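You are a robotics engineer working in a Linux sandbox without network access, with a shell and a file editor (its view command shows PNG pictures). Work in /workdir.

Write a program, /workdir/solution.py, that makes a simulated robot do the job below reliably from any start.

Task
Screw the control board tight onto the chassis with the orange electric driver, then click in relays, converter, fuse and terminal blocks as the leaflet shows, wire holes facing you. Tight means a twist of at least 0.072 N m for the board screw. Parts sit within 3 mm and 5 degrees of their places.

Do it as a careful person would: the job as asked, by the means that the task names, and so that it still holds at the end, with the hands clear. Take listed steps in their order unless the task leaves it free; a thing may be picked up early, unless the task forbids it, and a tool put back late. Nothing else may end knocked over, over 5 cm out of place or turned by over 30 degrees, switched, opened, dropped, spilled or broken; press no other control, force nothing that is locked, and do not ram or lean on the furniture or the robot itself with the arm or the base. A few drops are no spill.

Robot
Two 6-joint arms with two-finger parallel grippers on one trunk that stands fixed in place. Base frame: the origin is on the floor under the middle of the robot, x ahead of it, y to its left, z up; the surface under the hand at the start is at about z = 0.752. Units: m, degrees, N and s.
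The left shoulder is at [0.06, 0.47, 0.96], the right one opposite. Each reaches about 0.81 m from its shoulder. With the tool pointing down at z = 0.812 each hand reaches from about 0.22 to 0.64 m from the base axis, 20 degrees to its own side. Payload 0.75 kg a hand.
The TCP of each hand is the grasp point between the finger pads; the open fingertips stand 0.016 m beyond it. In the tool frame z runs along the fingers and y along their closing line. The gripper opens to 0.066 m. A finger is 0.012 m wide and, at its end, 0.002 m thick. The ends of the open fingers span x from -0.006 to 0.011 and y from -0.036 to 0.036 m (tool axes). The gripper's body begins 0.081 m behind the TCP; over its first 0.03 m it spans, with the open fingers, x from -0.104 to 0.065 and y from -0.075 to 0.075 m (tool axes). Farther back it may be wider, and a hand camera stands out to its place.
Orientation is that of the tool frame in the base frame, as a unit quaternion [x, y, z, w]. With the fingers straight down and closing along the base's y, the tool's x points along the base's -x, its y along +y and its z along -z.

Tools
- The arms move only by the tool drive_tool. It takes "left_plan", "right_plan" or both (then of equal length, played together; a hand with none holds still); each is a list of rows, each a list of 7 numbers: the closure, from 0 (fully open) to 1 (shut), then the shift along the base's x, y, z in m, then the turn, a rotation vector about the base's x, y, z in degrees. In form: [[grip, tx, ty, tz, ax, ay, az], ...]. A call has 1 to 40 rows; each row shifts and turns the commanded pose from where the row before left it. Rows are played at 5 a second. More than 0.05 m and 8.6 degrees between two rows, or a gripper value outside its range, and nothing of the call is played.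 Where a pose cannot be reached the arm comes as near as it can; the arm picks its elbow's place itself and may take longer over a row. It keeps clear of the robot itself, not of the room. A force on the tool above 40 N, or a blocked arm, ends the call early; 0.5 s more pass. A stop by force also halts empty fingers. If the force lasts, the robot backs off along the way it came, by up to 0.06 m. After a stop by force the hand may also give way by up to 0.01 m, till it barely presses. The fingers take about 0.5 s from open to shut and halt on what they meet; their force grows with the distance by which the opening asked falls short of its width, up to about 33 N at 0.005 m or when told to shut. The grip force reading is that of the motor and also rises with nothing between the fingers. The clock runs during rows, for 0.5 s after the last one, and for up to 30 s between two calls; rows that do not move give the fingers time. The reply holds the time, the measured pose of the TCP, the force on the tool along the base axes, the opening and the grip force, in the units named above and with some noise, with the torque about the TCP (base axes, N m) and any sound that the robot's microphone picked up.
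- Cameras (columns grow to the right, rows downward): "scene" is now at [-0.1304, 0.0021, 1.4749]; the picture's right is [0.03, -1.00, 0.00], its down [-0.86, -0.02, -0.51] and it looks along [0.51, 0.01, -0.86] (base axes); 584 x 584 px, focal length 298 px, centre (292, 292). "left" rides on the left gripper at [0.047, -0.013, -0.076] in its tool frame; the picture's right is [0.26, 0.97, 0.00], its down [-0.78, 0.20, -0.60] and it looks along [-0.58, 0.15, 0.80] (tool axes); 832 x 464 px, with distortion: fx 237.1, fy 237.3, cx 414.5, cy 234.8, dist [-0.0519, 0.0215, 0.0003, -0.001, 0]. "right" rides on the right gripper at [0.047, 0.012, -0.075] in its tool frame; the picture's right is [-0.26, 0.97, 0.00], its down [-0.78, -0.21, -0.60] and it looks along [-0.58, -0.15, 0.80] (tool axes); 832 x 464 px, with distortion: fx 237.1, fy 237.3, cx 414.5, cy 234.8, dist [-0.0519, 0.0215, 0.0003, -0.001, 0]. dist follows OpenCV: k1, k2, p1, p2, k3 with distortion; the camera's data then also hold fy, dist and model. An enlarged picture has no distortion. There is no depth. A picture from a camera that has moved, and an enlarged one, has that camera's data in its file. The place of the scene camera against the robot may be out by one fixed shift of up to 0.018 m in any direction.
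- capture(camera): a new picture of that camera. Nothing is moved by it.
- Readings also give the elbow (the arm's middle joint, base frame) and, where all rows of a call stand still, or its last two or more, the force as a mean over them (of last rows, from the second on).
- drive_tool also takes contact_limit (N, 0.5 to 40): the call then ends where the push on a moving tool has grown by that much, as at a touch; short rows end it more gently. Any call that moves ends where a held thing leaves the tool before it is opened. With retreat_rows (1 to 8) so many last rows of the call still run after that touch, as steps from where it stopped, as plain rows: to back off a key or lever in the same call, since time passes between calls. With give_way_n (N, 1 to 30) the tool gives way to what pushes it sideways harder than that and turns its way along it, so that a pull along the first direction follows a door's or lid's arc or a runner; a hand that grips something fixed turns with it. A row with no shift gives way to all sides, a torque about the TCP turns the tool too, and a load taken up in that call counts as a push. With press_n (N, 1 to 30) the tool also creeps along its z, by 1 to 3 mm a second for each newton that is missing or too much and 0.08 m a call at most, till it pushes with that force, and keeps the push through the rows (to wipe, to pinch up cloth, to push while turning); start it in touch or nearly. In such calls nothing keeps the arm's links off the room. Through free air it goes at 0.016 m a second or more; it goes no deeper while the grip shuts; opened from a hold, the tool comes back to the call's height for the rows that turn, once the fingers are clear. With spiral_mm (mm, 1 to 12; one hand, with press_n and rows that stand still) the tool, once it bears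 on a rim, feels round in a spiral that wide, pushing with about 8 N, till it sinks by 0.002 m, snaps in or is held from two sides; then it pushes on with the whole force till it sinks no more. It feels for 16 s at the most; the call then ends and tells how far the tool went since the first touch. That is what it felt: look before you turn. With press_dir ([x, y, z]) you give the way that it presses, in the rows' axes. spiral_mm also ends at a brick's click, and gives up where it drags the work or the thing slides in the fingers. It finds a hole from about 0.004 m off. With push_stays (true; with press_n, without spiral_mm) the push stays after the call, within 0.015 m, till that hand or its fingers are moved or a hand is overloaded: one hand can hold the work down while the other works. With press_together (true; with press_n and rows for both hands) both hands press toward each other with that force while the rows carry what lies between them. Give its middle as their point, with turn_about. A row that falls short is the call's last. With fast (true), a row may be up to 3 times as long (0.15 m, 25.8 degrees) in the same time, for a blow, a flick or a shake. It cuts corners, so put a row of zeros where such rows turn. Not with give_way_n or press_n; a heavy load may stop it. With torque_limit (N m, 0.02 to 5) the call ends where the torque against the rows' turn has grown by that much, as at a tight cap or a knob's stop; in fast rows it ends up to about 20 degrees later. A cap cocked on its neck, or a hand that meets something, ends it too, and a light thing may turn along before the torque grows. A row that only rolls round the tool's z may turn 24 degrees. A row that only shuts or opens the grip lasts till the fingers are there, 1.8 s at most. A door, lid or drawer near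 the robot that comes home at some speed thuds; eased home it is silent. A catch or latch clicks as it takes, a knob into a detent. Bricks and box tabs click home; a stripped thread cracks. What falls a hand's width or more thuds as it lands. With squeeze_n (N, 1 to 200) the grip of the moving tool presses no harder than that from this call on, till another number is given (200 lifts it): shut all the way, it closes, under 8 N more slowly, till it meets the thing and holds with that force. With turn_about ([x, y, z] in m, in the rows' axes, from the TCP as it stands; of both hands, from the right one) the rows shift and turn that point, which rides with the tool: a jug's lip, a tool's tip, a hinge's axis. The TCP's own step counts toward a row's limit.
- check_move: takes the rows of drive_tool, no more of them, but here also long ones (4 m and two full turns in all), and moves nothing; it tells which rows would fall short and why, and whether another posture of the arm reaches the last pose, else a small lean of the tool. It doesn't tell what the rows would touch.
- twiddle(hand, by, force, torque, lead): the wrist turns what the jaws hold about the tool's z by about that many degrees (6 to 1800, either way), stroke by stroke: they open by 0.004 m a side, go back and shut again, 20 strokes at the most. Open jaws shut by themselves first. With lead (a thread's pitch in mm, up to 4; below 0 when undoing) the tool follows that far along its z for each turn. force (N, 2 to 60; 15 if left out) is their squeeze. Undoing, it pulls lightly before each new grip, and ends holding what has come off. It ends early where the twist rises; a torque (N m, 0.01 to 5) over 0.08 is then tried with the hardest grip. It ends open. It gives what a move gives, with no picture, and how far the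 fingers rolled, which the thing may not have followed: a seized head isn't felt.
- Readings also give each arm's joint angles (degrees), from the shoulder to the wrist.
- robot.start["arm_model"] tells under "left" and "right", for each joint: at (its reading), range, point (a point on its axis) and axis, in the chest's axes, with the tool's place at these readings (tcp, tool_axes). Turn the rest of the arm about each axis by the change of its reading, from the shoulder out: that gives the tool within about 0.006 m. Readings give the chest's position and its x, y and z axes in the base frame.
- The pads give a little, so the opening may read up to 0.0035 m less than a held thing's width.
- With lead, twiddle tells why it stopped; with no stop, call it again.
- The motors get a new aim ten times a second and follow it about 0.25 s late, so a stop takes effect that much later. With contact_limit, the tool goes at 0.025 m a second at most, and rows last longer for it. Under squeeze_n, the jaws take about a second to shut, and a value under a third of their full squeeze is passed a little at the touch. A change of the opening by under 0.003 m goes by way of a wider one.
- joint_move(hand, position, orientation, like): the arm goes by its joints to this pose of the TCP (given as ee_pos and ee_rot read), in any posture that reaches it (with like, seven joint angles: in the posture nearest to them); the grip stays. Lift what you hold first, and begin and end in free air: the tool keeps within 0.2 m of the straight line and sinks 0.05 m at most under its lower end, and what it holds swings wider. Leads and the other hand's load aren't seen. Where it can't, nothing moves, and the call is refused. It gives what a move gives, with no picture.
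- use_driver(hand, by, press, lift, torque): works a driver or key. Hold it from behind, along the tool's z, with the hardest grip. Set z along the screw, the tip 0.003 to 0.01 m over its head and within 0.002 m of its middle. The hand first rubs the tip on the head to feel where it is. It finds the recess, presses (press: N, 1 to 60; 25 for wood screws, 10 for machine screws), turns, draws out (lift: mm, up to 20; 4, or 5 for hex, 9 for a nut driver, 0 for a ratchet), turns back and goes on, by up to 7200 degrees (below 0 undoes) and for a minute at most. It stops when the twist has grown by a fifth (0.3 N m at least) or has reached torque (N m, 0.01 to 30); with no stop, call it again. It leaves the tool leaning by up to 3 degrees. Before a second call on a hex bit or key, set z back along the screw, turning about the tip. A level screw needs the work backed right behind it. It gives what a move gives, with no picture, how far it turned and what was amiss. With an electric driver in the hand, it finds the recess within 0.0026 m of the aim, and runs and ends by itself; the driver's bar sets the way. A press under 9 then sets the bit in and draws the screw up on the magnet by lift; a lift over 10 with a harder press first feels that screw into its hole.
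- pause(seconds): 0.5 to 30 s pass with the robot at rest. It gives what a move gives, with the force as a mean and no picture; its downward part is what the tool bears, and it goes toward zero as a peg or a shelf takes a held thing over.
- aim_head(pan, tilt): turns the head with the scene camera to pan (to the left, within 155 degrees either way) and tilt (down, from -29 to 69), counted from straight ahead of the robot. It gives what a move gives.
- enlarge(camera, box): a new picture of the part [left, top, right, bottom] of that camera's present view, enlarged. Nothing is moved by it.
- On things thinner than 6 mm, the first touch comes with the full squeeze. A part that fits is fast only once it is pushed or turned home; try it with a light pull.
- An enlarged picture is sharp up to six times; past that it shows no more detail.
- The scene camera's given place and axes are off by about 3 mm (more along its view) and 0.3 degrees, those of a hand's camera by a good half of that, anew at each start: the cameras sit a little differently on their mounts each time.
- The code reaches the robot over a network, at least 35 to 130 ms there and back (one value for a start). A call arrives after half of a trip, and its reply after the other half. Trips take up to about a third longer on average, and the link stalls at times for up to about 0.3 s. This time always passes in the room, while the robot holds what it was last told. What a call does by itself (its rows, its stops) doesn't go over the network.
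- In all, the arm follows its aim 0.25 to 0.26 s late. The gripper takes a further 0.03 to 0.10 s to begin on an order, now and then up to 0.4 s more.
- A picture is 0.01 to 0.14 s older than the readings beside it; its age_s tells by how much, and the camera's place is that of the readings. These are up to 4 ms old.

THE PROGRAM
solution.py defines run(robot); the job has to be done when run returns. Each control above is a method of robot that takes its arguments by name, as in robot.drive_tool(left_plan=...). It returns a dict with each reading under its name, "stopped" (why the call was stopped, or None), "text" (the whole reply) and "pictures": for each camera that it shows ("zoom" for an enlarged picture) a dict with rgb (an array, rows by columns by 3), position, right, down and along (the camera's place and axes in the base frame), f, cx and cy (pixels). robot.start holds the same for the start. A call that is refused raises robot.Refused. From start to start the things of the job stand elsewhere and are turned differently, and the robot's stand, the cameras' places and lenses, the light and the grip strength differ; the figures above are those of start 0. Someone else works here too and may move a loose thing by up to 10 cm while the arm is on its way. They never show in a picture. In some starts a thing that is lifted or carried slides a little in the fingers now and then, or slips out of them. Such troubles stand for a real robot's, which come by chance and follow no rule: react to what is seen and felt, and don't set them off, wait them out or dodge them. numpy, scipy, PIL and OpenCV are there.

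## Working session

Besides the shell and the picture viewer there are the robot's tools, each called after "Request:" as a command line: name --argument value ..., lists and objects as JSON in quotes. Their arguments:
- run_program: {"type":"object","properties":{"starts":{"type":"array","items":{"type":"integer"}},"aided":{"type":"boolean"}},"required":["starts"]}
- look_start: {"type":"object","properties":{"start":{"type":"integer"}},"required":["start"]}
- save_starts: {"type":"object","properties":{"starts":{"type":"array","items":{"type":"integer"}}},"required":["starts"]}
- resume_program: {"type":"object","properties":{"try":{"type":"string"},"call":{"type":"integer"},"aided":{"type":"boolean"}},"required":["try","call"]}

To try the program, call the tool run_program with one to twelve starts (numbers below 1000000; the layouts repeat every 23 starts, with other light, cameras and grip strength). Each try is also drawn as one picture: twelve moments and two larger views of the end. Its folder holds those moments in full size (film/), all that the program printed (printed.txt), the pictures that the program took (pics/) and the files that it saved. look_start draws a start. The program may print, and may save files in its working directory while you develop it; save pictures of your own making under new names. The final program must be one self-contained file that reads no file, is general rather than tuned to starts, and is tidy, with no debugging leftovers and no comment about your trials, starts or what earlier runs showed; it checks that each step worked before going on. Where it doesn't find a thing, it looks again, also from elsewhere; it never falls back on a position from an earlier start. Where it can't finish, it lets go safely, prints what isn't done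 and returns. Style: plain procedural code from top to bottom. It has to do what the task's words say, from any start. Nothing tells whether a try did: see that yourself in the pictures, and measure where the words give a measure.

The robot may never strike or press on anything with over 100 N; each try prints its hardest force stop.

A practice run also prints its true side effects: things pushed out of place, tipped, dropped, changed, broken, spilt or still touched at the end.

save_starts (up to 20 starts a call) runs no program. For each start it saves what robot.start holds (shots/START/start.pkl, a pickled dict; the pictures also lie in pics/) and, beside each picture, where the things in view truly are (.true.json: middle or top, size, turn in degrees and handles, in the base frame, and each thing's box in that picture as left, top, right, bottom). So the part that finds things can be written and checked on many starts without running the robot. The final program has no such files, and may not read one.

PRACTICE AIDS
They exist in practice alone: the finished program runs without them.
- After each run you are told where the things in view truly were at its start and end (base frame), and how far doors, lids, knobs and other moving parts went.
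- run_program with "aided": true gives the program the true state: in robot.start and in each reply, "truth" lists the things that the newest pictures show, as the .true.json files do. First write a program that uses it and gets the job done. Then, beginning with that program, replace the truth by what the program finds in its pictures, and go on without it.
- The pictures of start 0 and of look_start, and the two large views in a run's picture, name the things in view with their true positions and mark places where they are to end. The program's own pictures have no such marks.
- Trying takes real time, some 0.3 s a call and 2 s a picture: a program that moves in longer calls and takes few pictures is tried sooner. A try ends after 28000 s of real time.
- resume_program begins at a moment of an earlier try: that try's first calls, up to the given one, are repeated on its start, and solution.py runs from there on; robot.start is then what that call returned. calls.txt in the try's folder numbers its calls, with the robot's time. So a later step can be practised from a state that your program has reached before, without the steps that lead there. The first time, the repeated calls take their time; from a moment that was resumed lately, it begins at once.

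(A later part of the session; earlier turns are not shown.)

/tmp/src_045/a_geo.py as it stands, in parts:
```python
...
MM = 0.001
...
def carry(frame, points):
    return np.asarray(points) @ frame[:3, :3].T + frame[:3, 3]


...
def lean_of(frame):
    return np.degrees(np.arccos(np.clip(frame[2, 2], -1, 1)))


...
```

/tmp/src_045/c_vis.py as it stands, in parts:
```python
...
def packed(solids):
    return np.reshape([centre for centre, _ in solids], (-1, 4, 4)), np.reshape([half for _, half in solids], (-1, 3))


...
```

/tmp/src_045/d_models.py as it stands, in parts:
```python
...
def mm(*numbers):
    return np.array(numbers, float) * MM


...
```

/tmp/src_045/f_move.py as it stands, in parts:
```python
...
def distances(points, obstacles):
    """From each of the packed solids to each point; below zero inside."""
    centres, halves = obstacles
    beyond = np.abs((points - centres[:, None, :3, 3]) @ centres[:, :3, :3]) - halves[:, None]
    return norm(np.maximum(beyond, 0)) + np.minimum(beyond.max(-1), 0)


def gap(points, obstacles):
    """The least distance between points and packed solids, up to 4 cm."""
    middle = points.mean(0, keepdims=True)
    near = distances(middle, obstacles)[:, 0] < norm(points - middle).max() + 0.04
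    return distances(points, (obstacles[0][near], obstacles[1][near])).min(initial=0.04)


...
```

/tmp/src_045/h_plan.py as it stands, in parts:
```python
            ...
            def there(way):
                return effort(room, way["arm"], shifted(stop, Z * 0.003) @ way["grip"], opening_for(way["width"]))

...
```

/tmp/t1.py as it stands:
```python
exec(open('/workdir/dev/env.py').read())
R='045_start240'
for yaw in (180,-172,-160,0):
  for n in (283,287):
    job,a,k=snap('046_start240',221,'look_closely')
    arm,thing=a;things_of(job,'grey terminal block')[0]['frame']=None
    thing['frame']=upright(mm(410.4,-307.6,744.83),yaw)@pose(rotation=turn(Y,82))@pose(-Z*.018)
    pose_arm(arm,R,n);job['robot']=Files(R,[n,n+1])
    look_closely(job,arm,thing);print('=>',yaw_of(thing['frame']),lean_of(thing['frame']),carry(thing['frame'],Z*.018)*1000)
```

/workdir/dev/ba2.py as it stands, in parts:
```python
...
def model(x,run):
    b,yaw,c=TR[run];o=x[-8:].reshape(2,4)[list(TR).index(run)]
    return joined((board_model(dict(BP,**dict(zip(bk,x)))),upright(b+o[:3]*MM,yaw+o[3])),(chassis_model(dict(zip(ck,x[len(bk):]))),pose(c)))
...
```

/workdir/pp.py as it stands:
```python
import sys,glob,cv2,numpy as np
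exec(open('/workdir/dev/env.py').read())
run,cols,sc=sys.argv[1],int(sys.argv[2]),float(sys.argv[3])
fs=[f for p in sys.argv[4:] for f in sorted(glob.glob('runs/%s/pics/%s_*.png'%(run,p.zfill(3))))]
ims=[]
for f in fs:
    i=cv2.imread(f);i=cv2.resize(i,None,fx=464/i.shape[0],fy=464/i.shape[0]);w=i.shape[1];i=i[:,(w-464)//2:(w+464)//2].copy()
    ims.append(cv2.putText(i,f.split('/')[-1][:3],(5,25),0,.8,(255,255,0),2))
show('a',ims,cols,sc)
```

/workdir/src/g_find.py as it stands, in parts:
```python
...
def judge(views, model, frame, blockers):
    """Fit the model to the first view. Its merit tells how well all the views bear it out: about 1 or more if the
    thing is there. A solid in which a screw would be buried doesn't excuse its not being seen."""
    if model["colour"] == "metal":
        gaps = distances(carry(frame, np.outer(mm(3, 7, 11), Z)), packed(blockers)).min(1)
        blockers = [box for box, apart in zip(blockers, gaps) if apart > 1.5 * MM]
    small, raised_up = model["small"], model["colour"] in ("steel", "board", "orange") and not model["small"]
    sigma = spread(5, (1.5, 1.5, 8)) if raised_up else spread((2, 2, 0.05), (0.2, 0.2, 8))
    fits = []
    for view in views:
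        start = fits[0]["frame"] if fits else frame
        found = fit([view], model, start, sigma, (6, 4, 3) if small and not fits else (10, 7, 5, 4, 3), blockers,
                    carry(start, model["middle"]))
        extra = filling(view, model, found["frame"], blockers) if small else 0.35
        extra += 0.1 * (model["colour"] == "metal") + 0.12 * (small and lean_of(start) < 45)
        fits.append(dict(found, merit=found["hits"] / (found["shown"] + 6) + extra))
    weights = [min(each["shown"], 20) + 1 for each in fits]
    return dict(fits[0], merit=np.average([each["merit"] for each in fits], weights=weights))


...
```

```bash
cd /workdir && cat src/j_steps.py
```

```text
# ------------------------------------------------------------------ the steps of the job

def near_pictures(job, point, reach):
    """Pictures of the place round a point, from the head and from each hand that is near it."""
    room = around(point, reach)
    near = [arm for arm in job["arms"] if norm(hand_frame(arm)[:3, 3] - point) < 0.3]
    return pinned(job, [scene_picture(job, room)] + [hand_picture(job, arm, room, 900) for arm in near], point)


def hole_is_empty(job, hole):
    """Whether any camera shows a screw hole dark, with its white ring all round it."""
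    frame = on_board(job, *hole, 0)
    circles = carry(frame, [circle_edges(0 * Z, radius, "white", 36)[:, AT] for radius in mm(4, 1.6)])
    for picture in near_pictures(job, frame[:3, 3], 0.022):
        pixels = project(picture, circles)
        ring, middle = tone(sample(picture["rgb"], pixels))[..., 0]
        note("ring", np.ptp(ring), ring.min() - middle.max(), np.all(sample(picture["free"], pixels) > 250))  # DEV
        sketch(job, picture, MODELS["screw"], shifted(frame, -Z * 0.011))  # DEV
        if np.ptp(ring) < 0.35 and ring.min() > middle.max() + 0.35:
            return True
    return False


def see_seated(job, thing, seat, sigma, leeway):
    """Look at a thing that the hand has just left, if need be once more with the arms out of the way; tells whether it
    lies within the leeway of its seat."""
    model, blockers, seen = thing["model"], blockers_for(job, [thing]), False
    point = carry(seat, model["middle"])
    for arms in ([], job["arms"]):
        for arm in sorted(arms, key=lambda arm: -norm(hand_frame(arm)[:3, 3] - point)):
            park(job, arm)
        pictures = near_pictures(job, point, model["radius"] + 0.008)
        if thing["kind"] in PARTS:
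            pictures = close_views(pictures, model, point)
        found = search(pictures, model, seat, sigma, blockers, point, 2)
        note("seated", thing["kind"], found["hits"], found["share"], twist_between(seat, found["frame"], point) / spread(1, 1))  # DEV
        for picture in pictures: sketch(job, picture, model, found["frame"], blockers)  # DEV
        if found["share"] > 0.33:
            thing["frame"], seen = found["frame"], True
            if norm(twist_between(seat, found["frame"], point) / leeway) < 1:
                return True
    if not seen:
        lose(job, thing, point)
        raise Trouble("the " + thing["kind"] + " isn't where the hand left it")
    return False


def on_board(job, x, y, z):
    """A frame on the board as it sits, or will sit, on the chassis."""
    board = things_of(job, "board")[0]
    frame = board["frame"] if board["seat"] else things_of(job, "chassis")[0]["frame"] @ pose(mm(0, 0, 19.8))
    return frame @ pose(mm(x, y, z))


def all_round(frame, step):
    return [frame @ upright(0 * Z, yaw) for yaw in range(0, 360, step)]


def seats_at(job, kind, place):
    """The frames that a screw or part may have at a place on the board when the hand lets go of it. A part faces the
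    robot; one without wire holes may also face away, once that has failed several times."""
    if kind == "screw":
        return all_round(on_board(job, *place, -7), 30)
    return all_round(on_board(job, *place, SOCKET_FLOOR), 180 if kind in PRINTS and job["failures"] > 2 else 360)


def board_solids(job):
    return placed(MODELS["board"]["solids"], on_board(job, 0, 0, 0))


def put_aside(job, thing):
    """Move a small thing to a place from which it can go to the board later."""
    kind, ways = thing["kind"], ways_to_take(job, thing)
    places = SCREW_HOLES[2:] if kind == "screw" else [(x, y) for other, x, y in SOCKETS if other == kind]
    if ways and take(job, ways[0]):
        note("plan", kind, middle_of(thing), "early cost", ways[0]["cost"], "pitch", 180 - lean_of(ways[0]["grip"]), "skew", skew_of(kind, ways[0]["grip"]))  # DEV
        plan = plan_with_stop(job, room_for(job, thing, board_solids(job)), [way_in_hand(ways[0]["arm"])],
                              [seat for place in places for seat in seats_at(job, kind, place)])
        if plan is None:
            raise Trouble("there is no room for the " + kind)
        put_down(job, plan["arm"], [plan["stop"]])


def least_cost(job, thing, extra=(), without=()):
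    """How hard a thing is to take with these solids added to the bench and these things gone from it."""
    ways = ways_to_take(dict(job, things=standing(job, without)), thing, extra)
    return ways[0]["cost"] if ways else OUT_OF_REACH


def small_things(job):
    """The loose screws and parts, in the order in which they are needed."""
    return [thing for kind in ("screw", *PARTS) for thing in loose_things(job, kind)]


def in_the_way(job, thing):
    """The small things of which each alone keeps the hands from this one."""
    near = [other for other in small_things(job) if 0 < norm(middle_of(other) - middle_of(thing)) < 0.14]
    hemmed_in = least_cost(job, thing) >= OUT_OF_REACH
    return [other for other in near if hemmed_in and least_cost(job, thing, without=[other]) < OUT_OF_REACH]


def fetch_out(job):
    """Put aside those screws and parts that the board would cut off from the hands, and what is in their way."""
    parts = [box for kind, x, y in SOCKETS for box in placed(MODELS[kind]["solids"], seats_at(job, kind, (x, y))[0])]
    for kind in HANDLED:
        look_about(job, kind, len(things_of(job, kind)))
        for thing in loose_things(job, kind):
            if thing["model"]["small"] and least_cost(job, thing) > 6:
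                inspect(job, thing)
    for _ in range(8):
        small, to_move = small_things(job), []
        for i, thing in enumerate(small):
            earlier = [other for other in small[:i] if other["kind"].split()[-1] != thing["kind"].split()[-1]]
            later = least_cost(job, thing, board_solids(job) + ([] if thing["kind"] == "screw" else parts), earlier)
            now = least_cost(job, thing) if later > 4 else later
            if now < later - 1:
                to_move.append(thing)
            elif later >= OUT_OF_REACH:
                to_move += in_the_way(job, thing)
        if not to_move:
            return
        put_aside(job, to_move[0])


def seat_board(job):
    seat = on_board(job, 0, 0, 0)
    arm = fetch(job, "board", [seat])
    seat, watcher = bring_over(job, arm, [seat], 0.008)
    for _ in range(5):
        settle(job, arm, hand_for(arm, seat, 0.012), MM)
        push(job, arm, hand_for(arm, seat), 2, 2)
        if norm(twist_between(seat, measure_load(job, arm, watcher)) / spread(2, 1.2)) < 1:
            break
        glide(job, arm, hand_for(arm, seat, 0.016), learn=False)
        measure_load(job, arm, watcher)
    else:
        raise Trouble("the board doesn't go over its pins")
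    board = let_go(job, arm)
    if not see_seated(job, board, seat, spread(1.5, 1), spread(1.6, 1)):
        raise Trouble("the board doesn't lie flat on its posts")
    board["seat"] = "chassis"


def check_screw(job, screw):
    hole = screw["seat"]
    if hole_is_empty(job, hole):
        lose(job, screw, on_board(job, *hole, 0)[:3, 3])
        raise Trouble("the screw doesn't stand in its hole")


def set_screw(job, hole):
    """Stand a screw in a hole of the board."""
    seats = seats_at(job, "screw", hole)
    arm = fetch(job, "screw", seats)
    for _ in range(3):
        seat, watcher = bring_over(job, arm, seats, 0.007)
        if not arm["load seen"] and job["failures"] < 3:
            raise Trouble("the screw doesn't point down from the fingers")
        feel_in(job, arm, watcher, shifted(seat, Z * 0.007), 0.6 * MM)
        push(job, arm, hand_for(arm, seat, -1.5 * MM), 0.5)
        if (load_frame(arm) - seat)[2, 3] > MM:
            push(job, arm, hand_for(arm, seat, -1.5 * MM), 0.5, stir=1.5 * MM)
        if (load_frame(arm) - seat)[2, 3] < MM and not hole_is_empty(job, hole):
            break
        glide(job, arm, shifted(hand_frame(arm), Z * 0.025), learn=False)
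        measure_load(job, arm, watcher)
    else:
        raise Trouble("the screw doesn't go down its hole")
    screw = let_go(job, arm)
    screw["seat"], screw["frame"] = hole, on_board(job, *hole, -11)
    check_screw(job, screw)


def driver_seats(job, hole):
    return all_round(on_board(job, *hole, 3), 10)


def take_driver(job, tasks):
    """Take the driver by the grip that suits most of the tasks, each of which is a list of seats; high up, if the
    other hand will need room on it."""
    for _ in range(4):
        if not loose_things(job, "driver"):
            hunt(job, "driver")
        driver = things_of(job, "driver")[0]
        room = room_for(job, driver)

        def onward(way):
            efforts = np.array([best_seat(room, way["arm"], way["grip"], way["width"], seats)[0] for seats in tasks])
            height, leeway = (0.195, 0.01) if driver["shaken"] else (0.195 if efforts.max() > 6 else 0.165, 0.03)
            return np.minimum(efforts, 8).sum() + abs(carry(way["grip"], PAD)[2] - height) / leeway

        plan = cheapest(ways_to_take(job, driver), onward)
        if plan is None:
            break
        note("driver plan", plan["arm"]["name"], plan["cost"], carry(plan["grip"], PAD), 180 - lean_of(plan["grip"]), [round(best_seat(room, plan["arm"], plan["grip"], plan["width"], seats)[0], 1) for seats in tasks])  # DEV
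        if take(job, plan):
            return plan["arm"]
    raise Trouble("no hand can get at the driver")


def plan_meeting(job, giver, ways):
    """Where the driver is best held out for one of the other hand's ways to grip it, and that grip."""
    taker, driver = other_arm(job, giver), giver["load"]
    room, best = room_for(job, driver), None
    ways = sorted(ways, key=lambda way: way["cost"])
    places = [place for x in (0.28, 0.36, 0.44) for place in all_round(pose((x, 0, MAT + 0.07)), 15)]
    for spare in mm(5, 0, -3):
        for place in [] if best else places:
            giving = effort(room, giver, hand_for(giver, place), 0.066)
            if giving < (best["cost"] if best else OUT_OF_REACH):
                solids = arm_solids(dict(giver, opening=0.066), joints_for(giver, hand_for(giver, place)))
                beside = room_for(job, driver, [(centre, half + spare) for centre, half in solids])
                way = cheapest(ways, lambda way: giving + effort(beside, taker, place @ way["grip"], 0.066),
                               best["cost"] if best else OUT_OF_REACH)
                best = dict(way, place=place) if way else best
    if best is None:
        raise Trouble("the hands can't meet at the driver")
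    note("meeting", best["cost"], best["place"][:3, 3], yaw_of(best["place"]), carry(best["grip"], PAD), best["grip"][:3, 2])  # DEV
    return best["place"], best["grip"]


def hold_out(job, giver, ways):
    """Hold the driver out to the other hand, which comes close in one of these ways to grip it, and looks at it.
    Returns that grip and the picture."""
    taker, driver = other_arm(job, giver), giver["load"]
    place, grip = plan_meeting(job, giver, ways)
    park(job, taker)
    travel(job, giver, joints_for(giver, hand_for(giver, place)))
    measure_load(job, giver)
    settle(job, giver, hand_for(giver, place), 2 * MM)
    travel(job, taker, joints_for(taker, backed_off("driver", place @ grip), joints_for(taker, place @ grip)))
    sight(job, taker)
    picture = hand_picture(job, taker, around(carry(place, Z * 0.15), 0.09))
    found = search([picture], driver["model"], load_frame(giver), spread(2, 0.7), centre=carry(place @ grip, PAD))
    note("offered", found["hits"], found["share"], twist_between(load_frame(giver), found["frame"], carry(place @ grip, PAD)) / spread(1, 1))  # DEV
    sketch(job, picture, driver["model"], found["frame"])  # DEV
    driver["frame"] = found["frame"] if found["share"] > 0.45 else load_frame(giver)
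    return grip, picture


def hand_over(job, giver, seats):
    """Pass the driver to the other hand, in a grip that reaches one of the seats."""
    taker, driver = other_arm(job, giver), giver["load"]
    room = room_for(job, driver)
    grip, _ = hold_out(job, giver, [{"cost": best_seat(room, taker, grip, width, seats)[0], "grip": grip}
                                    for grip, width in grips_for("driver", np.eye(4))])
    settle(job, taker, driver["frame"] @ grip, 1.5 * MM)
    close_on(job, taker, driver, grip, giver["width"])
    let_go(job, giver)
    park(job, giver)
    measure_load(job, taker)
    return taker


def set_bar(job, arm):
    """See to it that the red end of the driver's bar sticks out, as it must for driving screws in. If the green end
    does, the other hand pinches it in, aslant, with its second finger on the handle just above the red end."""
    other, driver = other_arm(job, arm), arm["load"]
    aslant = pose(mm(3.5, 0, 109), turn(Y, 19))
    ways = [{"cost": abs(pitch - 85) / 15, "grip": aslant @ grip_frame(0 * Z, spin, pitch)}
            for spin in (90, 270) for pitch in (65, 75, 85, 95)]
    for _ in range(4):
        grip, picture = hold_out(job, arm, ways)
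        points = carry(driver["frame"], [mm(x, 0, 102) for x in (-26, 26, -18, 18)])
        colours = np.log(sample(picture["rgb"], project(picture, points)) + 10)
        redness = colours[:, 0] - colours[:, 1]
        note("bar", redness)  # DEV
        if redness[1::2].sum() > redness[::2].sum():
            arm["hold"] = arm["hold"] @ upright(0 * Z, 180)
        elif redness[0] < 0.5:
            settle(job, other, driver["frame"] @ grip, 1.5 * MM)
            play(job, other, [other["aim"]] * 8, np.minimum(np.arange(1, 9) * 0.06, 0.31))
            set_opening(job, other, 0.066)
            glide(job, other, backed_off("driver", hand_frame(other)), learn=False)
        if redness[:2].max() >= 0.5:
            driver["shaken"] = False
            park(job, other)
            return
    raise Trouble("the driver's bar isn't set to drive screws in")


def driver_hand(job, tasks):
    """The arm that holds the driver so that it reaches the first of the tasks."""
    arm = next((arm for arm in job["arms"] if arm["load"]), None) or take_driver(job, tasks)
    if arm["load"]["shaken"]:
        set_bar(job, arm)
    room = room_for(job, arm["load"])
    if best_seat(room, arm, inverse(arm["hold"]), arm["width"], tasks[0])[0] > 9:
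        arm = hand_over(job, arm, tasks[0])
    return arm


def drive(job, arm, seat):
    """Press the driver on the screw, which makes it run, till the screw is down on the board and twists back clearly
    more than the joints' friction could feign. Returns that twist, or 0."""
    board = seat[2, 3] - 0.003
    push(job, arm, hand_for(arm, seat, 2.5 * MM), 3, 0)
    heights, twists = [load_frame(arm)[2, 3] - board], [0.0]
    for count in range(28):
        reply = push(job, arm, hand_for(arm, seat, heights[-1] - 3.3 * MM), 7, 0)
        twist = twists[-1] - np.clip(np.median(twists), 0, 0.07)
        if twist > 0.18 and heights[-1] < 3.5 * MM:
            return twist
        if twist < -0.25 or heights[-1] < -2 * MM or count > 5 and heights[-7] - heights[-1] < 0.5 * MM:
            break
        heights.append(load_frame(arm)[2, 3] - board)
        twists.append(reply[arm["name"] + "_ft_torque"][2])
        note("drive", heights[-1] * 1000, reply[arm["name"] + "_ft_torque"])  # DEV
    return 0.0


def draw_out(job, arm):
    """Lift the bit out of the screw's head, and wait for it if it sticks there."""
    goal = shifted(hand_frame(arm), Z * 0.016)
    glide(job, arm, goal, learn=False)
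    for _ in range(5):
        if (goal - hand_frame(arm))[2, 3] > 0.009:
            play(job, arm, [arm["aim"]] * 2)
            note("sticks", (goal - hand_frame(arm))[2, 3] * 1000, arm["force"])  # DEV


def tighten(job, hole):
    if not any(screw["seat"] == hole for screw in things_of(job, "screw")):
        set_screw(job, hole)
    screws = [screw for screw in things_of(job, "screw") if screw["seat"] and not screw["tight"]]
    screws.sort(key=lambda screw: screw["seat"] != hole)
    tasks = [driver_seats(job, screw["seat"]) for screw in screws]
    arm = driver_hand(job, tasks)
    seat, watcher = bring_over(job, arm, tasks[0], 0.007)
    for _ in range(4):
        measure_tip(job, arm, watcher)
        settle(job, arm, hand_for(arm, seat, 0.009), MM)
        twist = drive(job, arm, seat)
        draw_out(job, arm)
        if twist:
            print("The screw at", hole, "is tight: it twists back with", round(twist, 2), "N m.")
            screws[0]["tight"], screws[0]["frame"] = True, on_board(job, *hole, -16)
            return
        measure_load(job, arm, watcher)
        glide(job, arm, hand_for(arm, seat, 0.013))
        check_screw(job, screws[0])
    arm["load"]["shaken"] = True
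    raise Trouble("the screw doesn't get tight")


def driver_is_home(job):
    return any(norm(twist_between(driver["home"], driver["frame"]) / spread(15, 24)) < 1
               for driver in loose_things(job, "driver"))


def return_driver(job):
    """Stand the driver in its holder as it stood, or turned as little as the arm allows."""
    if driver_is_home(job):
        return
    home = things_of(job, "driver")[0]["home"]
    seats = [upright(carry(home, Z * 0.05) - Z * 0.05, yaw_of(home) + yaw) for yaw in (0, 7, -7, 14, -14)]
    arm = driver_hand(job, [seats])
    easy = [seat for seat in seats if seat_for_load(room_for(job, arm["load"]), arm, [seat])[0] < 3]
    seat, _ = bring_over(job, arm, easy[:1] or seats, 0.064, watched=False)
    for _ in range(3):
        feel_in(job, arm, None, shifted(seat, Z * 0.061), 1.5 * MM)
        push(job, arm, hand_for(arm, seat, 0.05), 1.5)
        if (load_frame(arm) - seat)[2, 3] < 0.053:
            break
        glide(job, arm, hand_for(arm, seat, 0.074), learn=False)
        measure_load(job, arm)
    else:
        raise Trouble("the driver doesn't go down its holder")
    # The tip mustn't be pressed on the holder's floor: that would run the motor.
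    glide(job, arm, hand_for(arm, seat, 2 * MM), learn=False)
    see_seated(job, let_go(job, arm), seat, spread(3, (1.5, 1.5, 10)), spread(15, 24))
    if not driver_is_home(job):
        raise Trouble("the driver doesn't stand in its holder")


def press_home(job, arm, seat):
    """Push the part down its socket harder and harder till it clicks; tells whether it did."""
    for force, stir in ((11, 0), (14, 2.5), (19, 0), (24, 2.5)):
        push(job, arm, hand_for(arm, seat), force, 2, stir * MM)
        if has_clicked(job):
            break
    push(job, arm, hand_for(arm, seat), 2)
    return has_clicked(job)


def grip_higher(job, arm, depth):
    """Take a new grip on a part that stands in its socket, if the fingers would come down on the rim."""
    part, hand = arm["load"], hand_frame(arm)
    rise = depth + 4 * MM - carry(inverse(arm["hold"]), finger_outline(arm["opening"], [0]))[..., 2].min()
    if rise > 2 * MM:
        part["frame"], arm["load"] = load_frame(arm), None
        set_opening(job, arm, opening_for(arm["width"], False))
        settle(job, arm, shifted(hand, Z * rise), MM)
        close_on(job, arm, part, inverse(part["frame"]) @ shifted(hand, Z * rise), arm["width"])
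    return rise > 2 * MM


def click_in(job, kind, x, y):
    seats = seats_at(job, kind, (x, y))
    depth = (PARTS[kind][2] - SOCKET_FLOOR) * MM
    arm = fetch(job, kind, seats)
    seat, watcher = bring_over(job, arm, seats, depth)
    job["heard"] = ""
    for _ in range(3):
        stir_in(job, arm, watcher, shifted(seat, Z * depth))
        if press_home(job, arm, seat) or grip_higher(job, arm, depth) and press_home(job, arm, seat):
            break
        glide(job, arm, hand_for(arm, seat, depth + 0.008), learn=False)
        measure_load(job, arm, watcher)
    else:
        raise Trouble("the " + kind + " doesn't click in")
    part = let_go(job, arm, False)
    if not see_seated(job, part, seat, spread(1, 2), spread(2.4, 4.5)) or not has_clicked(job):
        raise Trouble("the " + kind + " doesn't sit home")
    part["seat"], part["frame"] = (x, y), seat
```

```bash
cd /workdir && cat src/z_run.py; cat dev/env.py; cat dev/tscrew.py
```

```text
# ------------------------------------------------------------------ the job

def new_job(robot):
    start = robot.start
    job = {"robot": robot, "arms": [new_arm("left", 1, start), new_arm("right", -1, start)], "gains": None,
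           "heard": "", "misses": [], "lost at": {}, "failures": 0}
    take_readings(job, start)
    for arm in job["arms"]:
        shot = start["pictures"][arm["name"]]
        arm["view"] = as_picture(shot, given_frame(shot))
        arm["mount"] = arm["given mount"] = inverse(chain(arm, arm["q"])[0]) @ given_frame(shot)
        arm["aim"] = arm["q"] - lag(arm, arm["q"], 0)
        arm["park"] = joints_for(arm, pointing(arm, arm["shoulder"] + [0.2, 0.14 * arm["side"], 0.13], 10))
    lowest = min(hand_frame(arm)[2, 3] for arm in job["arms"])
    unseen = {"solids": [solid(0 * Z, (3, 3, min(lowest - 0.05, 0.98)))]}
    counts = {"screw": 4, "blue relay": 2, "yellow relay": 2}
    job["things"] = [new_thing("bench", np.eye(4), unseen)]
    job["things"] += [new_thing(kind) for kind in MODELS for _ in range(counts.get(kind, 1))]
    return job


def look_round(job):
    """Move the arms out of the way and find the things on the bench."""
    for arm in job["arms"]:
        park(job, arm)
    for pan, tilt in ((0, 50), (8, 44), (-8, 56)):
        job["robot"].aim_head(pan=pan, tilt=tilt)
        shot = job["robot"].capture(camera="scene")["pictures"]["scene"]
        job["scene"] = as_picture(shot, given_frame(shot))
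        job["tiles"] = bench_tiles(job["scene"])
        bench = {"solids": [solid(0 * Z, (3, 3, MAT)), solid(0 * Z, (2 * DECK_FRONT, 1.3, DECK_TOP))]}
        job["things"] = [new_thing("bench", np.eye(4), bench)] + [new_thing(old["kind"]) for old in job["things"][1:]]
        survey(job)
        unseen = {kind for kind in ("chassis", "holder", "leaflet") if not loose_things(job, kind)}
        if not unseen:
            return
    if unseen != {"leaflet"}:
        raise Trouble("the chassis or the driver's holder isn't to be seen")


def calibrate(job, arm):
    """Learn how the hand truly lies against its readings, by looking at the chassis from several sides."""
    point = things_of(job, "chassis")[0]["frame"][:3, 3] + Y * 0.03 * arm["side"]
    park(job, other_arm(job, arm))
    mounted, sightings = False, 0
    for slope, spin, reach in ((60, 0, 0.26), (45, 45, 0.22), (45, -45, 0.22), (75, 0, 0.2), (40, 0, 0.3),
                               (50, 25, 0.26), (50, -25, 0.26), (35, 10, 0.2)):
        q = viewpoint(job, arm, point, reach, (slope, slope - 15), (spin,)) if sightings < 4 else None
        if q is not None:
            travel(job, arm, q)
            fingers = carry(hand_frame(arm), around(Z * 0.005, 0.05))
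            mounted = mounted or learn_mount(arm, [hand_picture(job, arm), hand_picture(job, arm, fingers)])
            sightings += mounted and sight(job, arm)
    if sightings < 2:
        raise Trouble("the " + arm["name"] + " hand's camera doesn't make out the chassis")


def put_away(job, arm):
    """Put what the hand holds in a safe place; a screw that can't be made out in it goes down the way it lay."""
    thing = arm["load"]
    if thing["kind"] == "driver":
        return_driver(job)
    elif thing["kind"] == "board":
        put_down(job, arm, [thing["home"]])
    else:
        measure_load(job, arm)
        room = room_for(job, thing)
        sides = [stops for stops in stops_for(job, thing)
                 if stops and seat_for_load(room, arm, stops)[0] < OUT_OF_REACH]
        if thing["kind"] == "screw" and not arm["load seen"]:
            sides.reverse()
        put_down(job, arm, (sides + [[thing["home"]]])[0])


def lift_clear(job, arm):
    """Raise a hand that is close to the things on the bench."""
    for _ in range(3):
        goal = shifted(hand_frame(arm), Z * 0.028)
        close = clearance(arm, arm["q"], present_shape(arm), obstacles_for(job)) < 0.012
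        if close and line_joints(arm, arm["q"], goal):
            glide(job, arm, goal, learn=False)


def tidy_up(job):
    """After a step has gone wrong: empty the hands and look at the bench anew."""
    for arm in job["arms"]:
        lift_clear(job, arm)
    for arm in job["arms"]:
        if arm["load"]:
            put_away(job, arm)
    if "tiles" in job:
        survey(job)


def attempt(job, name, step, *details):
    """Do a step, and again from a fresh look if it goes wrong; tells whether it is done."""
    for failures in range(6):
        job["failures"] = failures
        try:
            if failures:
                tidy_up(job)
            step(job, *details)
            return True
        except Exception as trouble:
            print("While trying to", name + ":", trouble)
            if not isinstance(trouble, Trouble): import traceback; traceback.print_exc(file=sys.stdout)  # DEV
            save(job, "trouble")  # DEV
    return False


def set_down_here(job, arm):
    """Lower the load till it touches whatever is under it, and let go."""
    height = lowest_point(arm["load"]["model"], load_frame(arm)) - MAT
    glide(job, arm, shifted(hand_frame(arm), -Z * height), 0.02, learn=False, contact_limit=8)
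    let_go(job, arm)


def stand_down(job):
    """Leave both hands empty and clear of the work."""
    for unload in (put_away, put_away, set_down_here):
        for arm in sorted(job["arms"], key=lambda arm: not arm["load"]):
            try:
                lift_clear(job, arm)
                if arm["load"]:
                    unload(job, arm)
                park(job, arm)
            except Exception as trouble:
                print("While clearing the", arm["name"], "hand:", trouble)


def steps_of(job):
    steps = [("find the things", look_round)]
    steps += [("calibrate the " + arm["name"] + " hand", calibrate, arm) for arm in job["arms"][::-1]]
    steps += [("fetch out what is hard to reach", fetch_out), ("seat the board", seat_board)]
    steps += [(f"set a screw at {hole}", set_screw, hole) for hole in SCREW_HOLES]
    steps += [(f"tighten the screw at {hole}", tighten, hole) for hole in SCREW_HOLES[::-1]]
    steps += [("put the driver back", return_driver)]
    return steps + [(f"click in the {kind} at {x, y}", click_in, kind, x, y) for kind, x, y in SOCKETS]


def run(robot):
    job = new_job(robot)
    steps = steps_of(job)
    while steps and attempt(job, *steps[0]):
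        steps.pop(0)
    stand_down(job)
    print("Not done: " + "; ".join(step[0] for step in steps) if steps else "The control unit is put together.")
import glob,sys
sys.path.insert(0,'/workdir/dev')
for f in sorted(glob.glob('/workdir/src/[a-z]_*.py'))+['/workdir/dev/hooks.py']: exec(compile(open(f).read(),f,'exec'))
DEV['sk']=False
def bgr(p): return np.clip(p['rgb'][:,:,::-1],0,255).astype(np.uint8)
def show(name,ims,cols=1,sc=1):
    ims=[cv2.resize(i,None,fx=sc,fy=sc,interpolation=cv2.INTER_CUBIC if sc>1 else cv2.INTER_AREA) for i in ims]
    H=max(i.shape[0] for i in ims);W=max(i.shape[1] for i in ims)
    ims=[cv2.copyMakeBorder(i,0,H-i.shape[0],0,W-i.shape[1],0) for i in ims]
    while len(ims)%cols: ims.append(ims[0]*0)
    cv2.imwrite('/workdir/view/'+name+'.jpg',np.vstack([np.hstack(ims[i:i+cols]) for i in range(0,len(ims),cols)]),[cv2.IMWRITE_JPEG_QUALITY,88])
def pk(p): return Fat(open(sorted(glob.glob('/workdir/runs/'+p))[-1],'rb')).load()
def log(run):
    f=open(sorted(glob.glob('/workdir/runs/'+run+'/log2.pkl'))[-1],'rb');L=[]
    while True:
        try: L.append(pickle.load(f))
        except EOFError: return L
def adjust(make,P,pics,frame,sig=spread(0.3,0.05),reaches=(10,8,6,5,4,3,3),free=None,prior=0.05,blockers=()):
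    """fit the numbers P of a model make(**P); each picture may shift by sig"""
    ks=free or list(P);P=dict(P);F0=frame if isinstance(frame,list) else [frame]*len(pics);T=list(F0)
    for reach in reaches:
        M=make(**P);D=[]
        for k in ks:
            e=make(**dict(P,**{k:P[k]+1e-4}))['edges'];D.append((e[:,AT]-M['edges'][:,AT])/1e-4 if len(e)==len(M['edges']) else 0*M['edges'][:,AT])
        D=np.stack(D,-1);H=np.eye(len(ks))*prior;g=np.zeros(len(ks));sh=[]
        for i,pic in enumerate(pics):
            r=fit([pic],M,T[i],sig,(reach,),blockers,prior=F0[i]);T[i]=F=r['frame'];sh.append(r['share'])
            keep,found,n,w=match_edges(pic,M,F,reach,blockers)
            if not len(keep): continue
            pts=carry(F,M['edges'][keep,AT]);loc=carry(inverse(pic['frame']),pts)
            pull=(np.c_[n,-(n*loc[:,:2]).sum(1)/loc[:,2]]*pic['f']/loc[:,2:])@pic['frame'][:3,:3].T
            A=np.c_[pull,np.cross(pts-F0[i][:3,3],pull)];B=np.einsum('ni,nik->nk',pull@F[:3,:3],D[keep]);m=((found-project(pic,pts))*n).sum(1)
            w=w/(1+(m/(reach/2.5))**2)**2
            U=np.linalg.inv(A.T@(A*w[:,None])+np.diag(sig**-2.));W=B.T@(A*w[:,None])
            H+=B.T@(B*w[:,None])-W@U@W.T;g+=B.T@(w*m)-W@U@(A.T@(w*m)-twist_between(F0[i],F)/sig**2)
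        for k,d in zip(ks,np.linalg.solve(H,g)): P[k]+=d
    print({k:round(float(P[k]),2) for k in ks},np.array(sh))
    return P,T
def cast(pic,uv,point,normal):
    e=pic['frame'][:3,3];w=rays(pic,uv);return e+w*(((point-e)@normal)/(w@normal))[...,None]
import json
def fromfile(f,frame,g):
    p=json.load(open(f[:-4]+'.json'));p['rgb']=cv2.imread(f)[:,:,::-1];return as_picture(p,given_frame(p) if frame is None else frame,g)
def rectify(p,F,z,xr,yr,s=8):
    xs=np.arange(xr[1],xr[0],-1/s);ys=np.arange(yr[1],yr[0],-1/s);A,B=np.meshgrid(xs,ys,indexing='ij')
    im=np.clip(255*(np.clip(sample(p['rgb'],project(p,carry(F,np.stack([A,B,A*0+z],-1)*MM))),0,255)/255)**.6,0,255).astype(np.uint8)[:,:,::-1].copy()
    for x in range(int(np.ceil(xr[0]/10))*10,xr[1],10): v=int((xr[1]-x)*s);im[v:v+1,::5]=(255,0,255);cv2.putText(im,str(x),(0,v),0,.4,(0,255,255))
    for y in range(int(np.ceil(yr[0]/10))*10,yr[1],10): u=int((yr[1]-y)*s);im[::5,u:u+1]=(255,0,255);cv2.putText(im,str(y),(u,10),0,.4,(0,255,255))
    return im

import functools,io,contextlib
@functools.lru_cache(None)
def tape(run):
    L={l[0]:l for l in log(run)};ns=[n for n in L if L[n][1] in('enlarge','capture')]
    fs=sorted(glob.glob('/workdir/runs/%s/pics/*.png'%run),key=lambda f:int(os.path.basename(f).split('_')[0]))
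    return L,dict(zip(ns,fs[-len(ns):]))
class Tape:
    Refused=KeyError
    def __init__(s,run): s.L,s.P=tape(run)
    def __getattr__(s,name):
        def call(**k):
            DEV['n']+=1;n=DEV['n'];assert s.L[n][1]==name,(n,name,s.L[n][1]);r=dict(s.L[n][3])
            if n in s.P:
                assert k['camera']==s.L[n][2]['camera']
                p=json.load(open(s.P[n][:-4]+'.json'));p['rgb']=cv2.imread(s.P[n])[:,:,::-1];r['pictures']={'zoom':p,k['camera']:p}
            return r
        return call
def snaps(runs,name):
    return [(f.split('/')[-2],int(f.split('/')[-1][3:7])) for f in sorted(glob.glob('/workdir/runs/%s/fn_*_%s.pkl'%(runs,name)))]
def snap(run,n,name):
    n=max(m for _,m in snaps(run,name) if m<=n)
    job,a,k=pk('%s/fn_%04d_%s.pkl'%(run,n,name));job['robot']=Tape(run);job.setdefault('lost at',{});DEV['n']=n
    for x in job['arms']: x.setdefault('first hold',x['hold'])
    return job,a,k
def replay(run,n,name):
    job,a,k=snap(run,n,name)
    try: r=globals()[name](job,*a,**k)
    except Trouble as e: r=e;print('Trouble',e)
    return job,a,r
def quiet(): return contextlib.redirect_stdout(io.StringIO())
def true_at(run,n,name,near=None):
    L=tape(run)[0]
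    for m in range(n,0,-1):
        T=[t for t in (L[m][3].get('truth') or [] if m in L else []) if name in t['name'] and (near is None or norm(np.array(t['centre'])-near)<0.05)]
        if T: return T[0] if near is None else min(T,key=lambda t:norm(np.array(t['centre'])-near))

class Files:
    """a robot that hands out the given pictures of a run"""
    def __init__(s,run,ns): s.fs=[glob.glob('/workdir/runs/%s/pics/%03d_*.png'%(run,n))[0] for n in ns]
    def peek(s,i=0):
        p=json.load(open(s.fs[i][:-4]+'.json'));p['rgb']=cv2.imread(s.fs[i])[:,:,::-1];return p
    def enlarge(s,camera,box=None):
        p=s.peek();s.fs.pop(0);return {'pictures':{'zoom':p,camera:p}}
    capture=enlarge
def pose_arm(arm,run,n):
    tool=given_frame(Files(run,[n]).peek())@inverse(arm['given mount']);arm['q']=ideal_joints(arm,tool,None)
exec(open('/workdir/dev/env.py').read())
# close looks at screws that truly lie, or were taken to lie
import re
out=[];ims=[]
cases=[]
for f in sorted(glob.glob('/workdir/runs/0[34]*/out.txt')):
    run=f.split('/')[-2];ns=[n for _,n in snaps(run,'look_closely')]
    for m in re.finditer(r'\[(\d+)\] close screw \d+ \d+ ([-\d.]+)',open(f).read()):
        if int(m[1])-2 in ns: cases.append((run,int(m[1])-2,float(m[2])))
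for run,n,merit in cases:
    try:
        job,a,k=pk('%s/fn_%04d_look_closely.pkl'%(run,n))
        if lean_of(a[1]['frame'])<45 and merit>1.3: continue
        spot=middle_of(a[1]);o=io.StringIO();DEV['sk']=[]
        with contextlib.redirect_stdout(o): job,a,r=replay(run,n,'look_closely')
    except Exception as e: print(run,n,'skip',repr(e)[:60]);continue
    L=tape(run)[0];t=None
    for m in sorted(L,key=lambda m:abs(m-n-2)):
        T=[x for x in L[m][3].get('truth') or [] if x['name']=='board screw' and norm(x['centre']-spot)<.03 and x['centre'][2]<spot[2]+.015]
        if T: t=T[0];break
    F=a[1]['frame']
    if F is None: print(run,n,'gone',t and t['tilt'])
    else:
        print(run,n,'yaw %.0f lean %.0f'%(yaw_of(F),lean_of(F)),t and t['tilt'],t and ((carry(F,Z*.01)-t['centre'])*1000).round())
        if lean_of(F)>45:
            u=project(r,carry(F,Z*.01)).astype(int);im=cv2.getRectSubPix(DEV['sk'][0],(170,170),tuple(map(float,u)))
            ims.append(cv2.putText(im,run[:3]+'_'+run[9:]+' %d'%n,(2,12),0,.4,(255,255,0)))
    tape.cache_clear()
show(sys.argv[1],ims,11,1)
```

```bash
cd /workdir && python3 pp.py 045_start240 2 0.6 283 284 287 288; python3 /tmp/t1.py
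```

```text
[221] close screw 30 54 1.07 [ 0.3   0.15 -0.17  0.   -0.01  1.39]
[221]   other 1.18 [ 0.03  0.54  0.   -0.   -0.02  5.05]
[221]   other 1.22 [ 0.04  0.53  0.    0.   -0.02  4.93]
=> -175.0697502246311 82.02207155203837 [ 410.46 -307.58  744.83]
[221] close screw 30 52 1.14 [-0.25 -0.05 -0.03  0.    0.02  1.11]
[221]   other 1.25 [-0.33  0.98  0.    0.   -0.03 12.37]
[221]   other 1.18 [-0.35  1.    0.    0.   -0.01 12.44]
=> -178.88759004086575 81.98058466222683 [ 410.15 -307.77  744.8 ]
[221] close screw 34 54 1.15 [ 0.48 -0.37 -0.26 -0.01 -0.03 -3.64]
[221]   other 1.16 [ 0.12 -0.31  0.    0.   -0.03 -3.22]
[221]   other 1.22 [ 0.09 -0.3   0.    0.   -0.02 -3.07]
=> -175.63231268464446 82.02983326900441 [ 410.84 -307.59  744.57]
[221] close screw 33 54 1.18 [-0.01 -0.82 -0.13 -0.01 -0.02 -6.12]
[221]   other 1.18 [-0.25 -0.87  0.    0.   -0.   -6.87]
[221]   other 1.18 [-0.29  0.18  0.    0.   -0.01  4.44]
=> -178.11073603876886 82.02320885359099 [ 410.33 -307.78  744.69]
[221] close screw 30 63 0.957 [-0.18 -0.2   0.15 -0.01  0.02 -0.22]
[221]   other 1.16 [  0.42  -1.51   0.     0.01  -0.04 -15.24]
[221]   other 1.22 [  0.39  -1.5    0.     0.    -0.02 -15.07]
=> -175.2402026879888 82.0378902171851 [ 410.48 -307.57  744.83]
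[221] close screw 24 61 0.954 [-0.66 -0.37  0.2  -0.01  0.03 -0.36]
[221]   other 1.19 [-0.01 -1.03  0.    0.   -0.01 -7.4 ]
[221]   other 1.18 [ 0.01 -1.03  0.    0.   -0.01 -7.56]
=> -167.40447671325003 82.00571086776704 [ 410.18 -307.9   744.83]
[221] close screw 31 88 0.805 [ 1.82  0.53  0.16  0.03  0.03 -6.49]
[221]   other 0.987 [ 3.15 -1.76  0.   -0.   -0.    3.6 ]
[221]   other 1.22 [  11.92    0.53    0.      0.03    0.   -175.07]
=> -175.0697502246311 82.02207155203837 [ 410.46 -307.58  744.83]
[221] close screw 42 89 1.19 [ 0.87 -0.47  0.42 -0.01 -0.09  3.47]
[221]   other 0.911 [ -7.    -1.92   8.01  -0.02 -82.     0.05]
[221]   other 1.18 [  11.53    1.      0.      0.01    0.   -167.56]
=> 3.9946798935358787 81.90334784521622 [ 411.26 -307.69  745.26]
```

View /workdir/view/a.jpg

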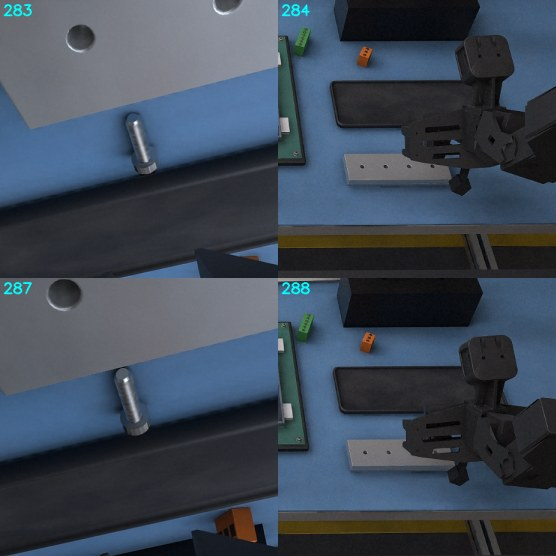

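```bash
cd /workdir && python3 - <<'E'
import sys
sys.path.insert(0,'dev'); from sub import *
sub('src/g_find.py','''    thing is there. A solid in which a screw would be buried doesn't excuse its not being seen."""
    if model["colour"] == "metal":
        gaps = distances(carry(frame, np.outer(mm(3, 7, 11), Z)), packed(blockers)).min(1)
        blockers = [box for box, apart in zip(blockers, gaps) if apart > 1.5 * MM]
''','''    thing is there, less for a screw that would lie with its shank inside another thing."""
''')
sub('src/g_find.py','''        fits.append(dict(found, merit=found["hits"] / (found["shown"] + 6) + extra))
''','''        if model["colour"] == "metal" and lean_of(start) > 45:
            extra -= 0.35 * (gap(carry(found["frame"], np.outer(mm(3, 7), Z)), packed(blockers)) < 0.5 * MM)
        fits.append(dict(found, merit=found["hits"] / (found["shown"] + 6) + extra))
''')
E
python3 /tmp/t1.py; grep -n "def gap" -A8 src/*.py; grep -n "def blockers_for" -A8 src/*.py; grep -n "tray" src/d_models.py
```

```text
[221] close screw 29 43 0.812 [ 0.29  0.11 -0.17  0.   -0.    1.1 ]
[221]   other 0.86 [ 0.01  0.55  0.   -0.   -0.01  5.22]
[221]   other 0.911 [ -15.51   -1.55    8.01 -117.91    0.42  135.64]
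=> 0.009678524016475438 82.0041861638098 [ 412.63 -307.64  744.66]
[221] close screw 28 40 0.902 [-0.23 -0.07 -0.03  0.    0.01  0.87]
[221]   other 1.02 [-0.67  1.67  0.    0.   -0.   20.08]
[221]   other 0.927 [ -19.63   -1.97    8.01  117.96    0.23 -135.71]
=> -179.1302513293065 81.99265714332016 [ 410.17 -307.76  744.8 ]
[221] close screw 31 44 0.85 [ 0.44 -0.45 -0.26 -0.01 -0.03 -4.57]
[221]   other 0.856 [ 0.04 -0.39  0.   -0.   -0.01 -4.07]
[221]   other 0.911 [ -15.45   -2.38    8.01 -113.87   -7.56  130.94]
=> -176.5590136216328 82.03106142531776 [ 410.79 -307.57  744.57]
[221] close screw 29 42 0.877 [-0.01 -0.87 -0.13 -0.01 -0.03 -6.66]
[221]   other 0.942 [-3.04 -2.62  0.01  0.   -0.01 15.02]
[221]   other 0.927 [ -19.57   -2.8     8.01 -114.1    -8.2   131.31]
=> 9.427947976424687 82.02616251824641 [ 411.16 -307.57  744.69]
[221] close screw 25 51 0.961 [-0.19 -0.23  0.15 -0.01  0.03 -0.74]
[221]   other 0.884 [  0.37  -1.6    0.     0.    -0.02 -16.11]
[221]   other 0.911 [ -15.15   -3.58    8.01 -107.41  -18.55  123.42]
=> -160.73889057606172 81.9736510767189 [ 410.19 -307.76  744.99]
[221] close screw 28 51 1.06 [-0.73 -0.37  0.2  -0.01  0.03 -0.25]
[221]   other 0.993 [-2.14 -3.75  0.01 -0.    0.01  3.27]
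[221]   other 0.927 [ -19.27   -4.01    8.01 -107.55  -19.18  123.82]
=> -160.25001042025377 81.96491249963125 [ 409.66 -307.94  745.04]
[221] close screw 31 88 0.805 [ 1.82  0.53  0.16  0.03  0.03 -6.49]
[221]   other 0.987 [ 3.15 -1.76  0.   -0.   -0.    3.6 ]
[221]   other 0.911 [ -3.62  -1.55   8.01  -0.29 -82.    -0.3 ]
=> 3.6016140948508406 81.99652649971303 [ 413.54 -308.99  744.83]
[221] close screw 42 89 1.19 [ 0.87 -0.47  0.42 -0.01 -0.09  3.47]
[221]   other 0.911 [ -7.    -1.92   8.01  -0.02 -82.     0.05]
[221]   other 0.927 [ -7.75  -1.97   8.01   0.16 -81.99   0.2 ]
=> 3.9946798935358787 81.90334784521622 [ 411.26 -307.69  745.26]
src/f_move.py:177:def gap(points, obstacles):
src/f_move.py-178-    """The least distance between points and packed solids, up to 4 cm."""
src/f_move.py-179-    middle = points.mean(0, keepdims=True)
src/f_move.py-180-    near = distances(middle, obstacles)[:, 0] < norm(points - middle).max() + 0.04
src/f_move.py-181-    return distances(points, (obstacles[0][near], obstacles[1][near])).min(initial=0.04)
src/f_move.py-182-
src/f_move.py-183-
src/f_move.py-184-def hand_shape(arm, opening, load=()):
src/f_move.py-185-    """Groups of points in the tool frame, each with the room that it needs beyond the fingers'."""
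src/e_look.py:153:def blockers_for(job, but=()):
src/e_look.py-154-    """All that may hide something from a camera."""
src/e_look.py-155-    solids = solids_of(standing(job, but))
src/e_look.py-156-    for arm in job["arms"]:
src/e_look.py-157-        solids += [] if any(arm["load"] is thing for thing in but) else load_solids(arm)
src/e_look.py-158-    return solids
src/e_look.py-159-
src/e_look.py-160-
src/e_look.py-161-def sight(job, arm):
10:           "tray": ((48, 47, 50), 0.4), "pale": ((190, 190, 190), 0.25), "paper": ((212, 209, 205), 0.2),
95:def tray_model(x, y):
100:    return new_model([rim], solids, "tray", (0, 0, 4), (x + y) / 2, [(np.eye(3), 4, 180)])
161:          "terminal tray": tray_model(80.5, 230), "relay tray": tray_model(126, 260),
```

```bash
cd /workdir && time python3 dev/tscrew.py a > /tmp/after.txt; diff /tmp/before.txt /tmp/after.txt; wc -l /tmp/after.txt
```

```text
15c15
< 031_start117 224 yaw -1 lean 82 81 [ 5. -3.  1.]
---
> 031_start117 224 yaw -3 lean 82 81 [ 5. -3.  1.]
21c21
< 032_start117 44 yaw -2 lean 82 81 [ 2. -5.  0.]
---
> 032_start117 44 yaw 0 lean 0 81 [ 1. -6.  7.]
44c44
< 036_start140 38 yaw 2 lean 82 81 [-2.  2.  1.]
---
> 036_start140 38 yaw 0 lean 0 81 [-3.  1.  7.]
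50c50
< 036_start148 217 yaw -7 lean 82 81 [-5. -5.  1.]
---
> 036_start148 217 yaw -6 lean 82 81 [-5. -5.  1.]
68c68
< 037_start151 260 yaw -94 lean 82 None None
---
> 037_start151 260 gone None
80,81c80,81
< 037_start151 425 yaw -173 lean 82 None None
< 037_start151 429 yaw -174 lean 82 None None
---
> 037_start151 425 gone None
> 037_start151 429 gone None
94c94
< 037_start152 348 yaw 96 lean 82 81 [0. 3. 1.]
---
> 037_start152 348 yaw 100 lean 82 81 [1. 3. 1.]
105c105
< 037_start153 143 yaw -132 lean 82 81 [3. 6. 0.]
---
> 037_start153 143 yaw -133 lean 82 81 [3. 6. 0.]
107c107
< 037_start154 227 yaw -98 lean 82 81 [11. -1.  1.]
---
> 037_start154 227 yaw -93 lean 82 81 [11. -1.  1.]
112,113c112,113
< 037_start154 320 yaw -91 lean 82 81 [ 8. -1.  1.]
< 037_start154 324 yaw -86 lean 82 81 [ 9. -2.  0.]
---
> 037_start154 320 yaw -101 lean 82 81 [10. -1.  1.]
> 037_start154 324 yaw -92 lean 82 81 [ 9. -2.  0.]
116c116
< 037_start155 76 yaw -16 lean 82 81 [-3. -8.  1.]
---
> 037_start155 76 yaw -8 lean 82 81 [-3. -9.  1.]
118c118
< 037_start155 254 yaw 170 lean 82 81 [-6. -9.  1.]
---
> 037_start155 254 yaw 173 lean 82 81 [-6. -9.  1.]
121c121
< 040_start163 40 yaw 1 lean 82 81 [-3. -2.  1.]
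---
> 040_start163 40 yaw -1 lean 82 81 [-3. -2.  1.]
126c126
< 040_start171 216 yaw 3 lean 82 81 [-1.  3.  1.]
---
> 040_start171 216 yaw -10 lean 82 81 [-1.  5.  1.]
133c133
< 041_start178 40 yaw 174 lean 82 81 [ 4. -1.  1.]
---
> 041_start178 40 yaw 173 lean 82 81 [ 4. -1.  1.]
140c140
< 041_start186 40 yaw 2 lean 82 81 [ 2. -3.  0.]
---
> 041_start186 40 yaw 0 lean 0 81 [ 1. -5.  7.]
160c160
< 044_start217 76 yaw -12 lean 82 81 [ 3. -2.  1.]
---
> 044_start217 76 yaw -3 lean 82 81 [ 3. -3.  1.]
162c162
< 044_start224 40 yaw 173 lean 82 81 [ 5. -9.  1.]
---
> 044_start224 40 yaw 174 lean 82 81 [ 5. -9.  1.]
165,166c165,166
< 044_start224 242 yaw 172 lean 82 81 [ 4. -8.  1.]
< 044_start232 40 yaw 4 lean 82 81 [0. 6. 1.]
---
> 044_start224 242 yaw 177 lean 82 81 [ 4. -7.  1.]
> 044_start232 40 yaw 1 lean 82 81 [0. 6. 1.]
170 /tmp/after.txt
real	2m16.042s
user	2m12.067s
sys	0m2.807s
```

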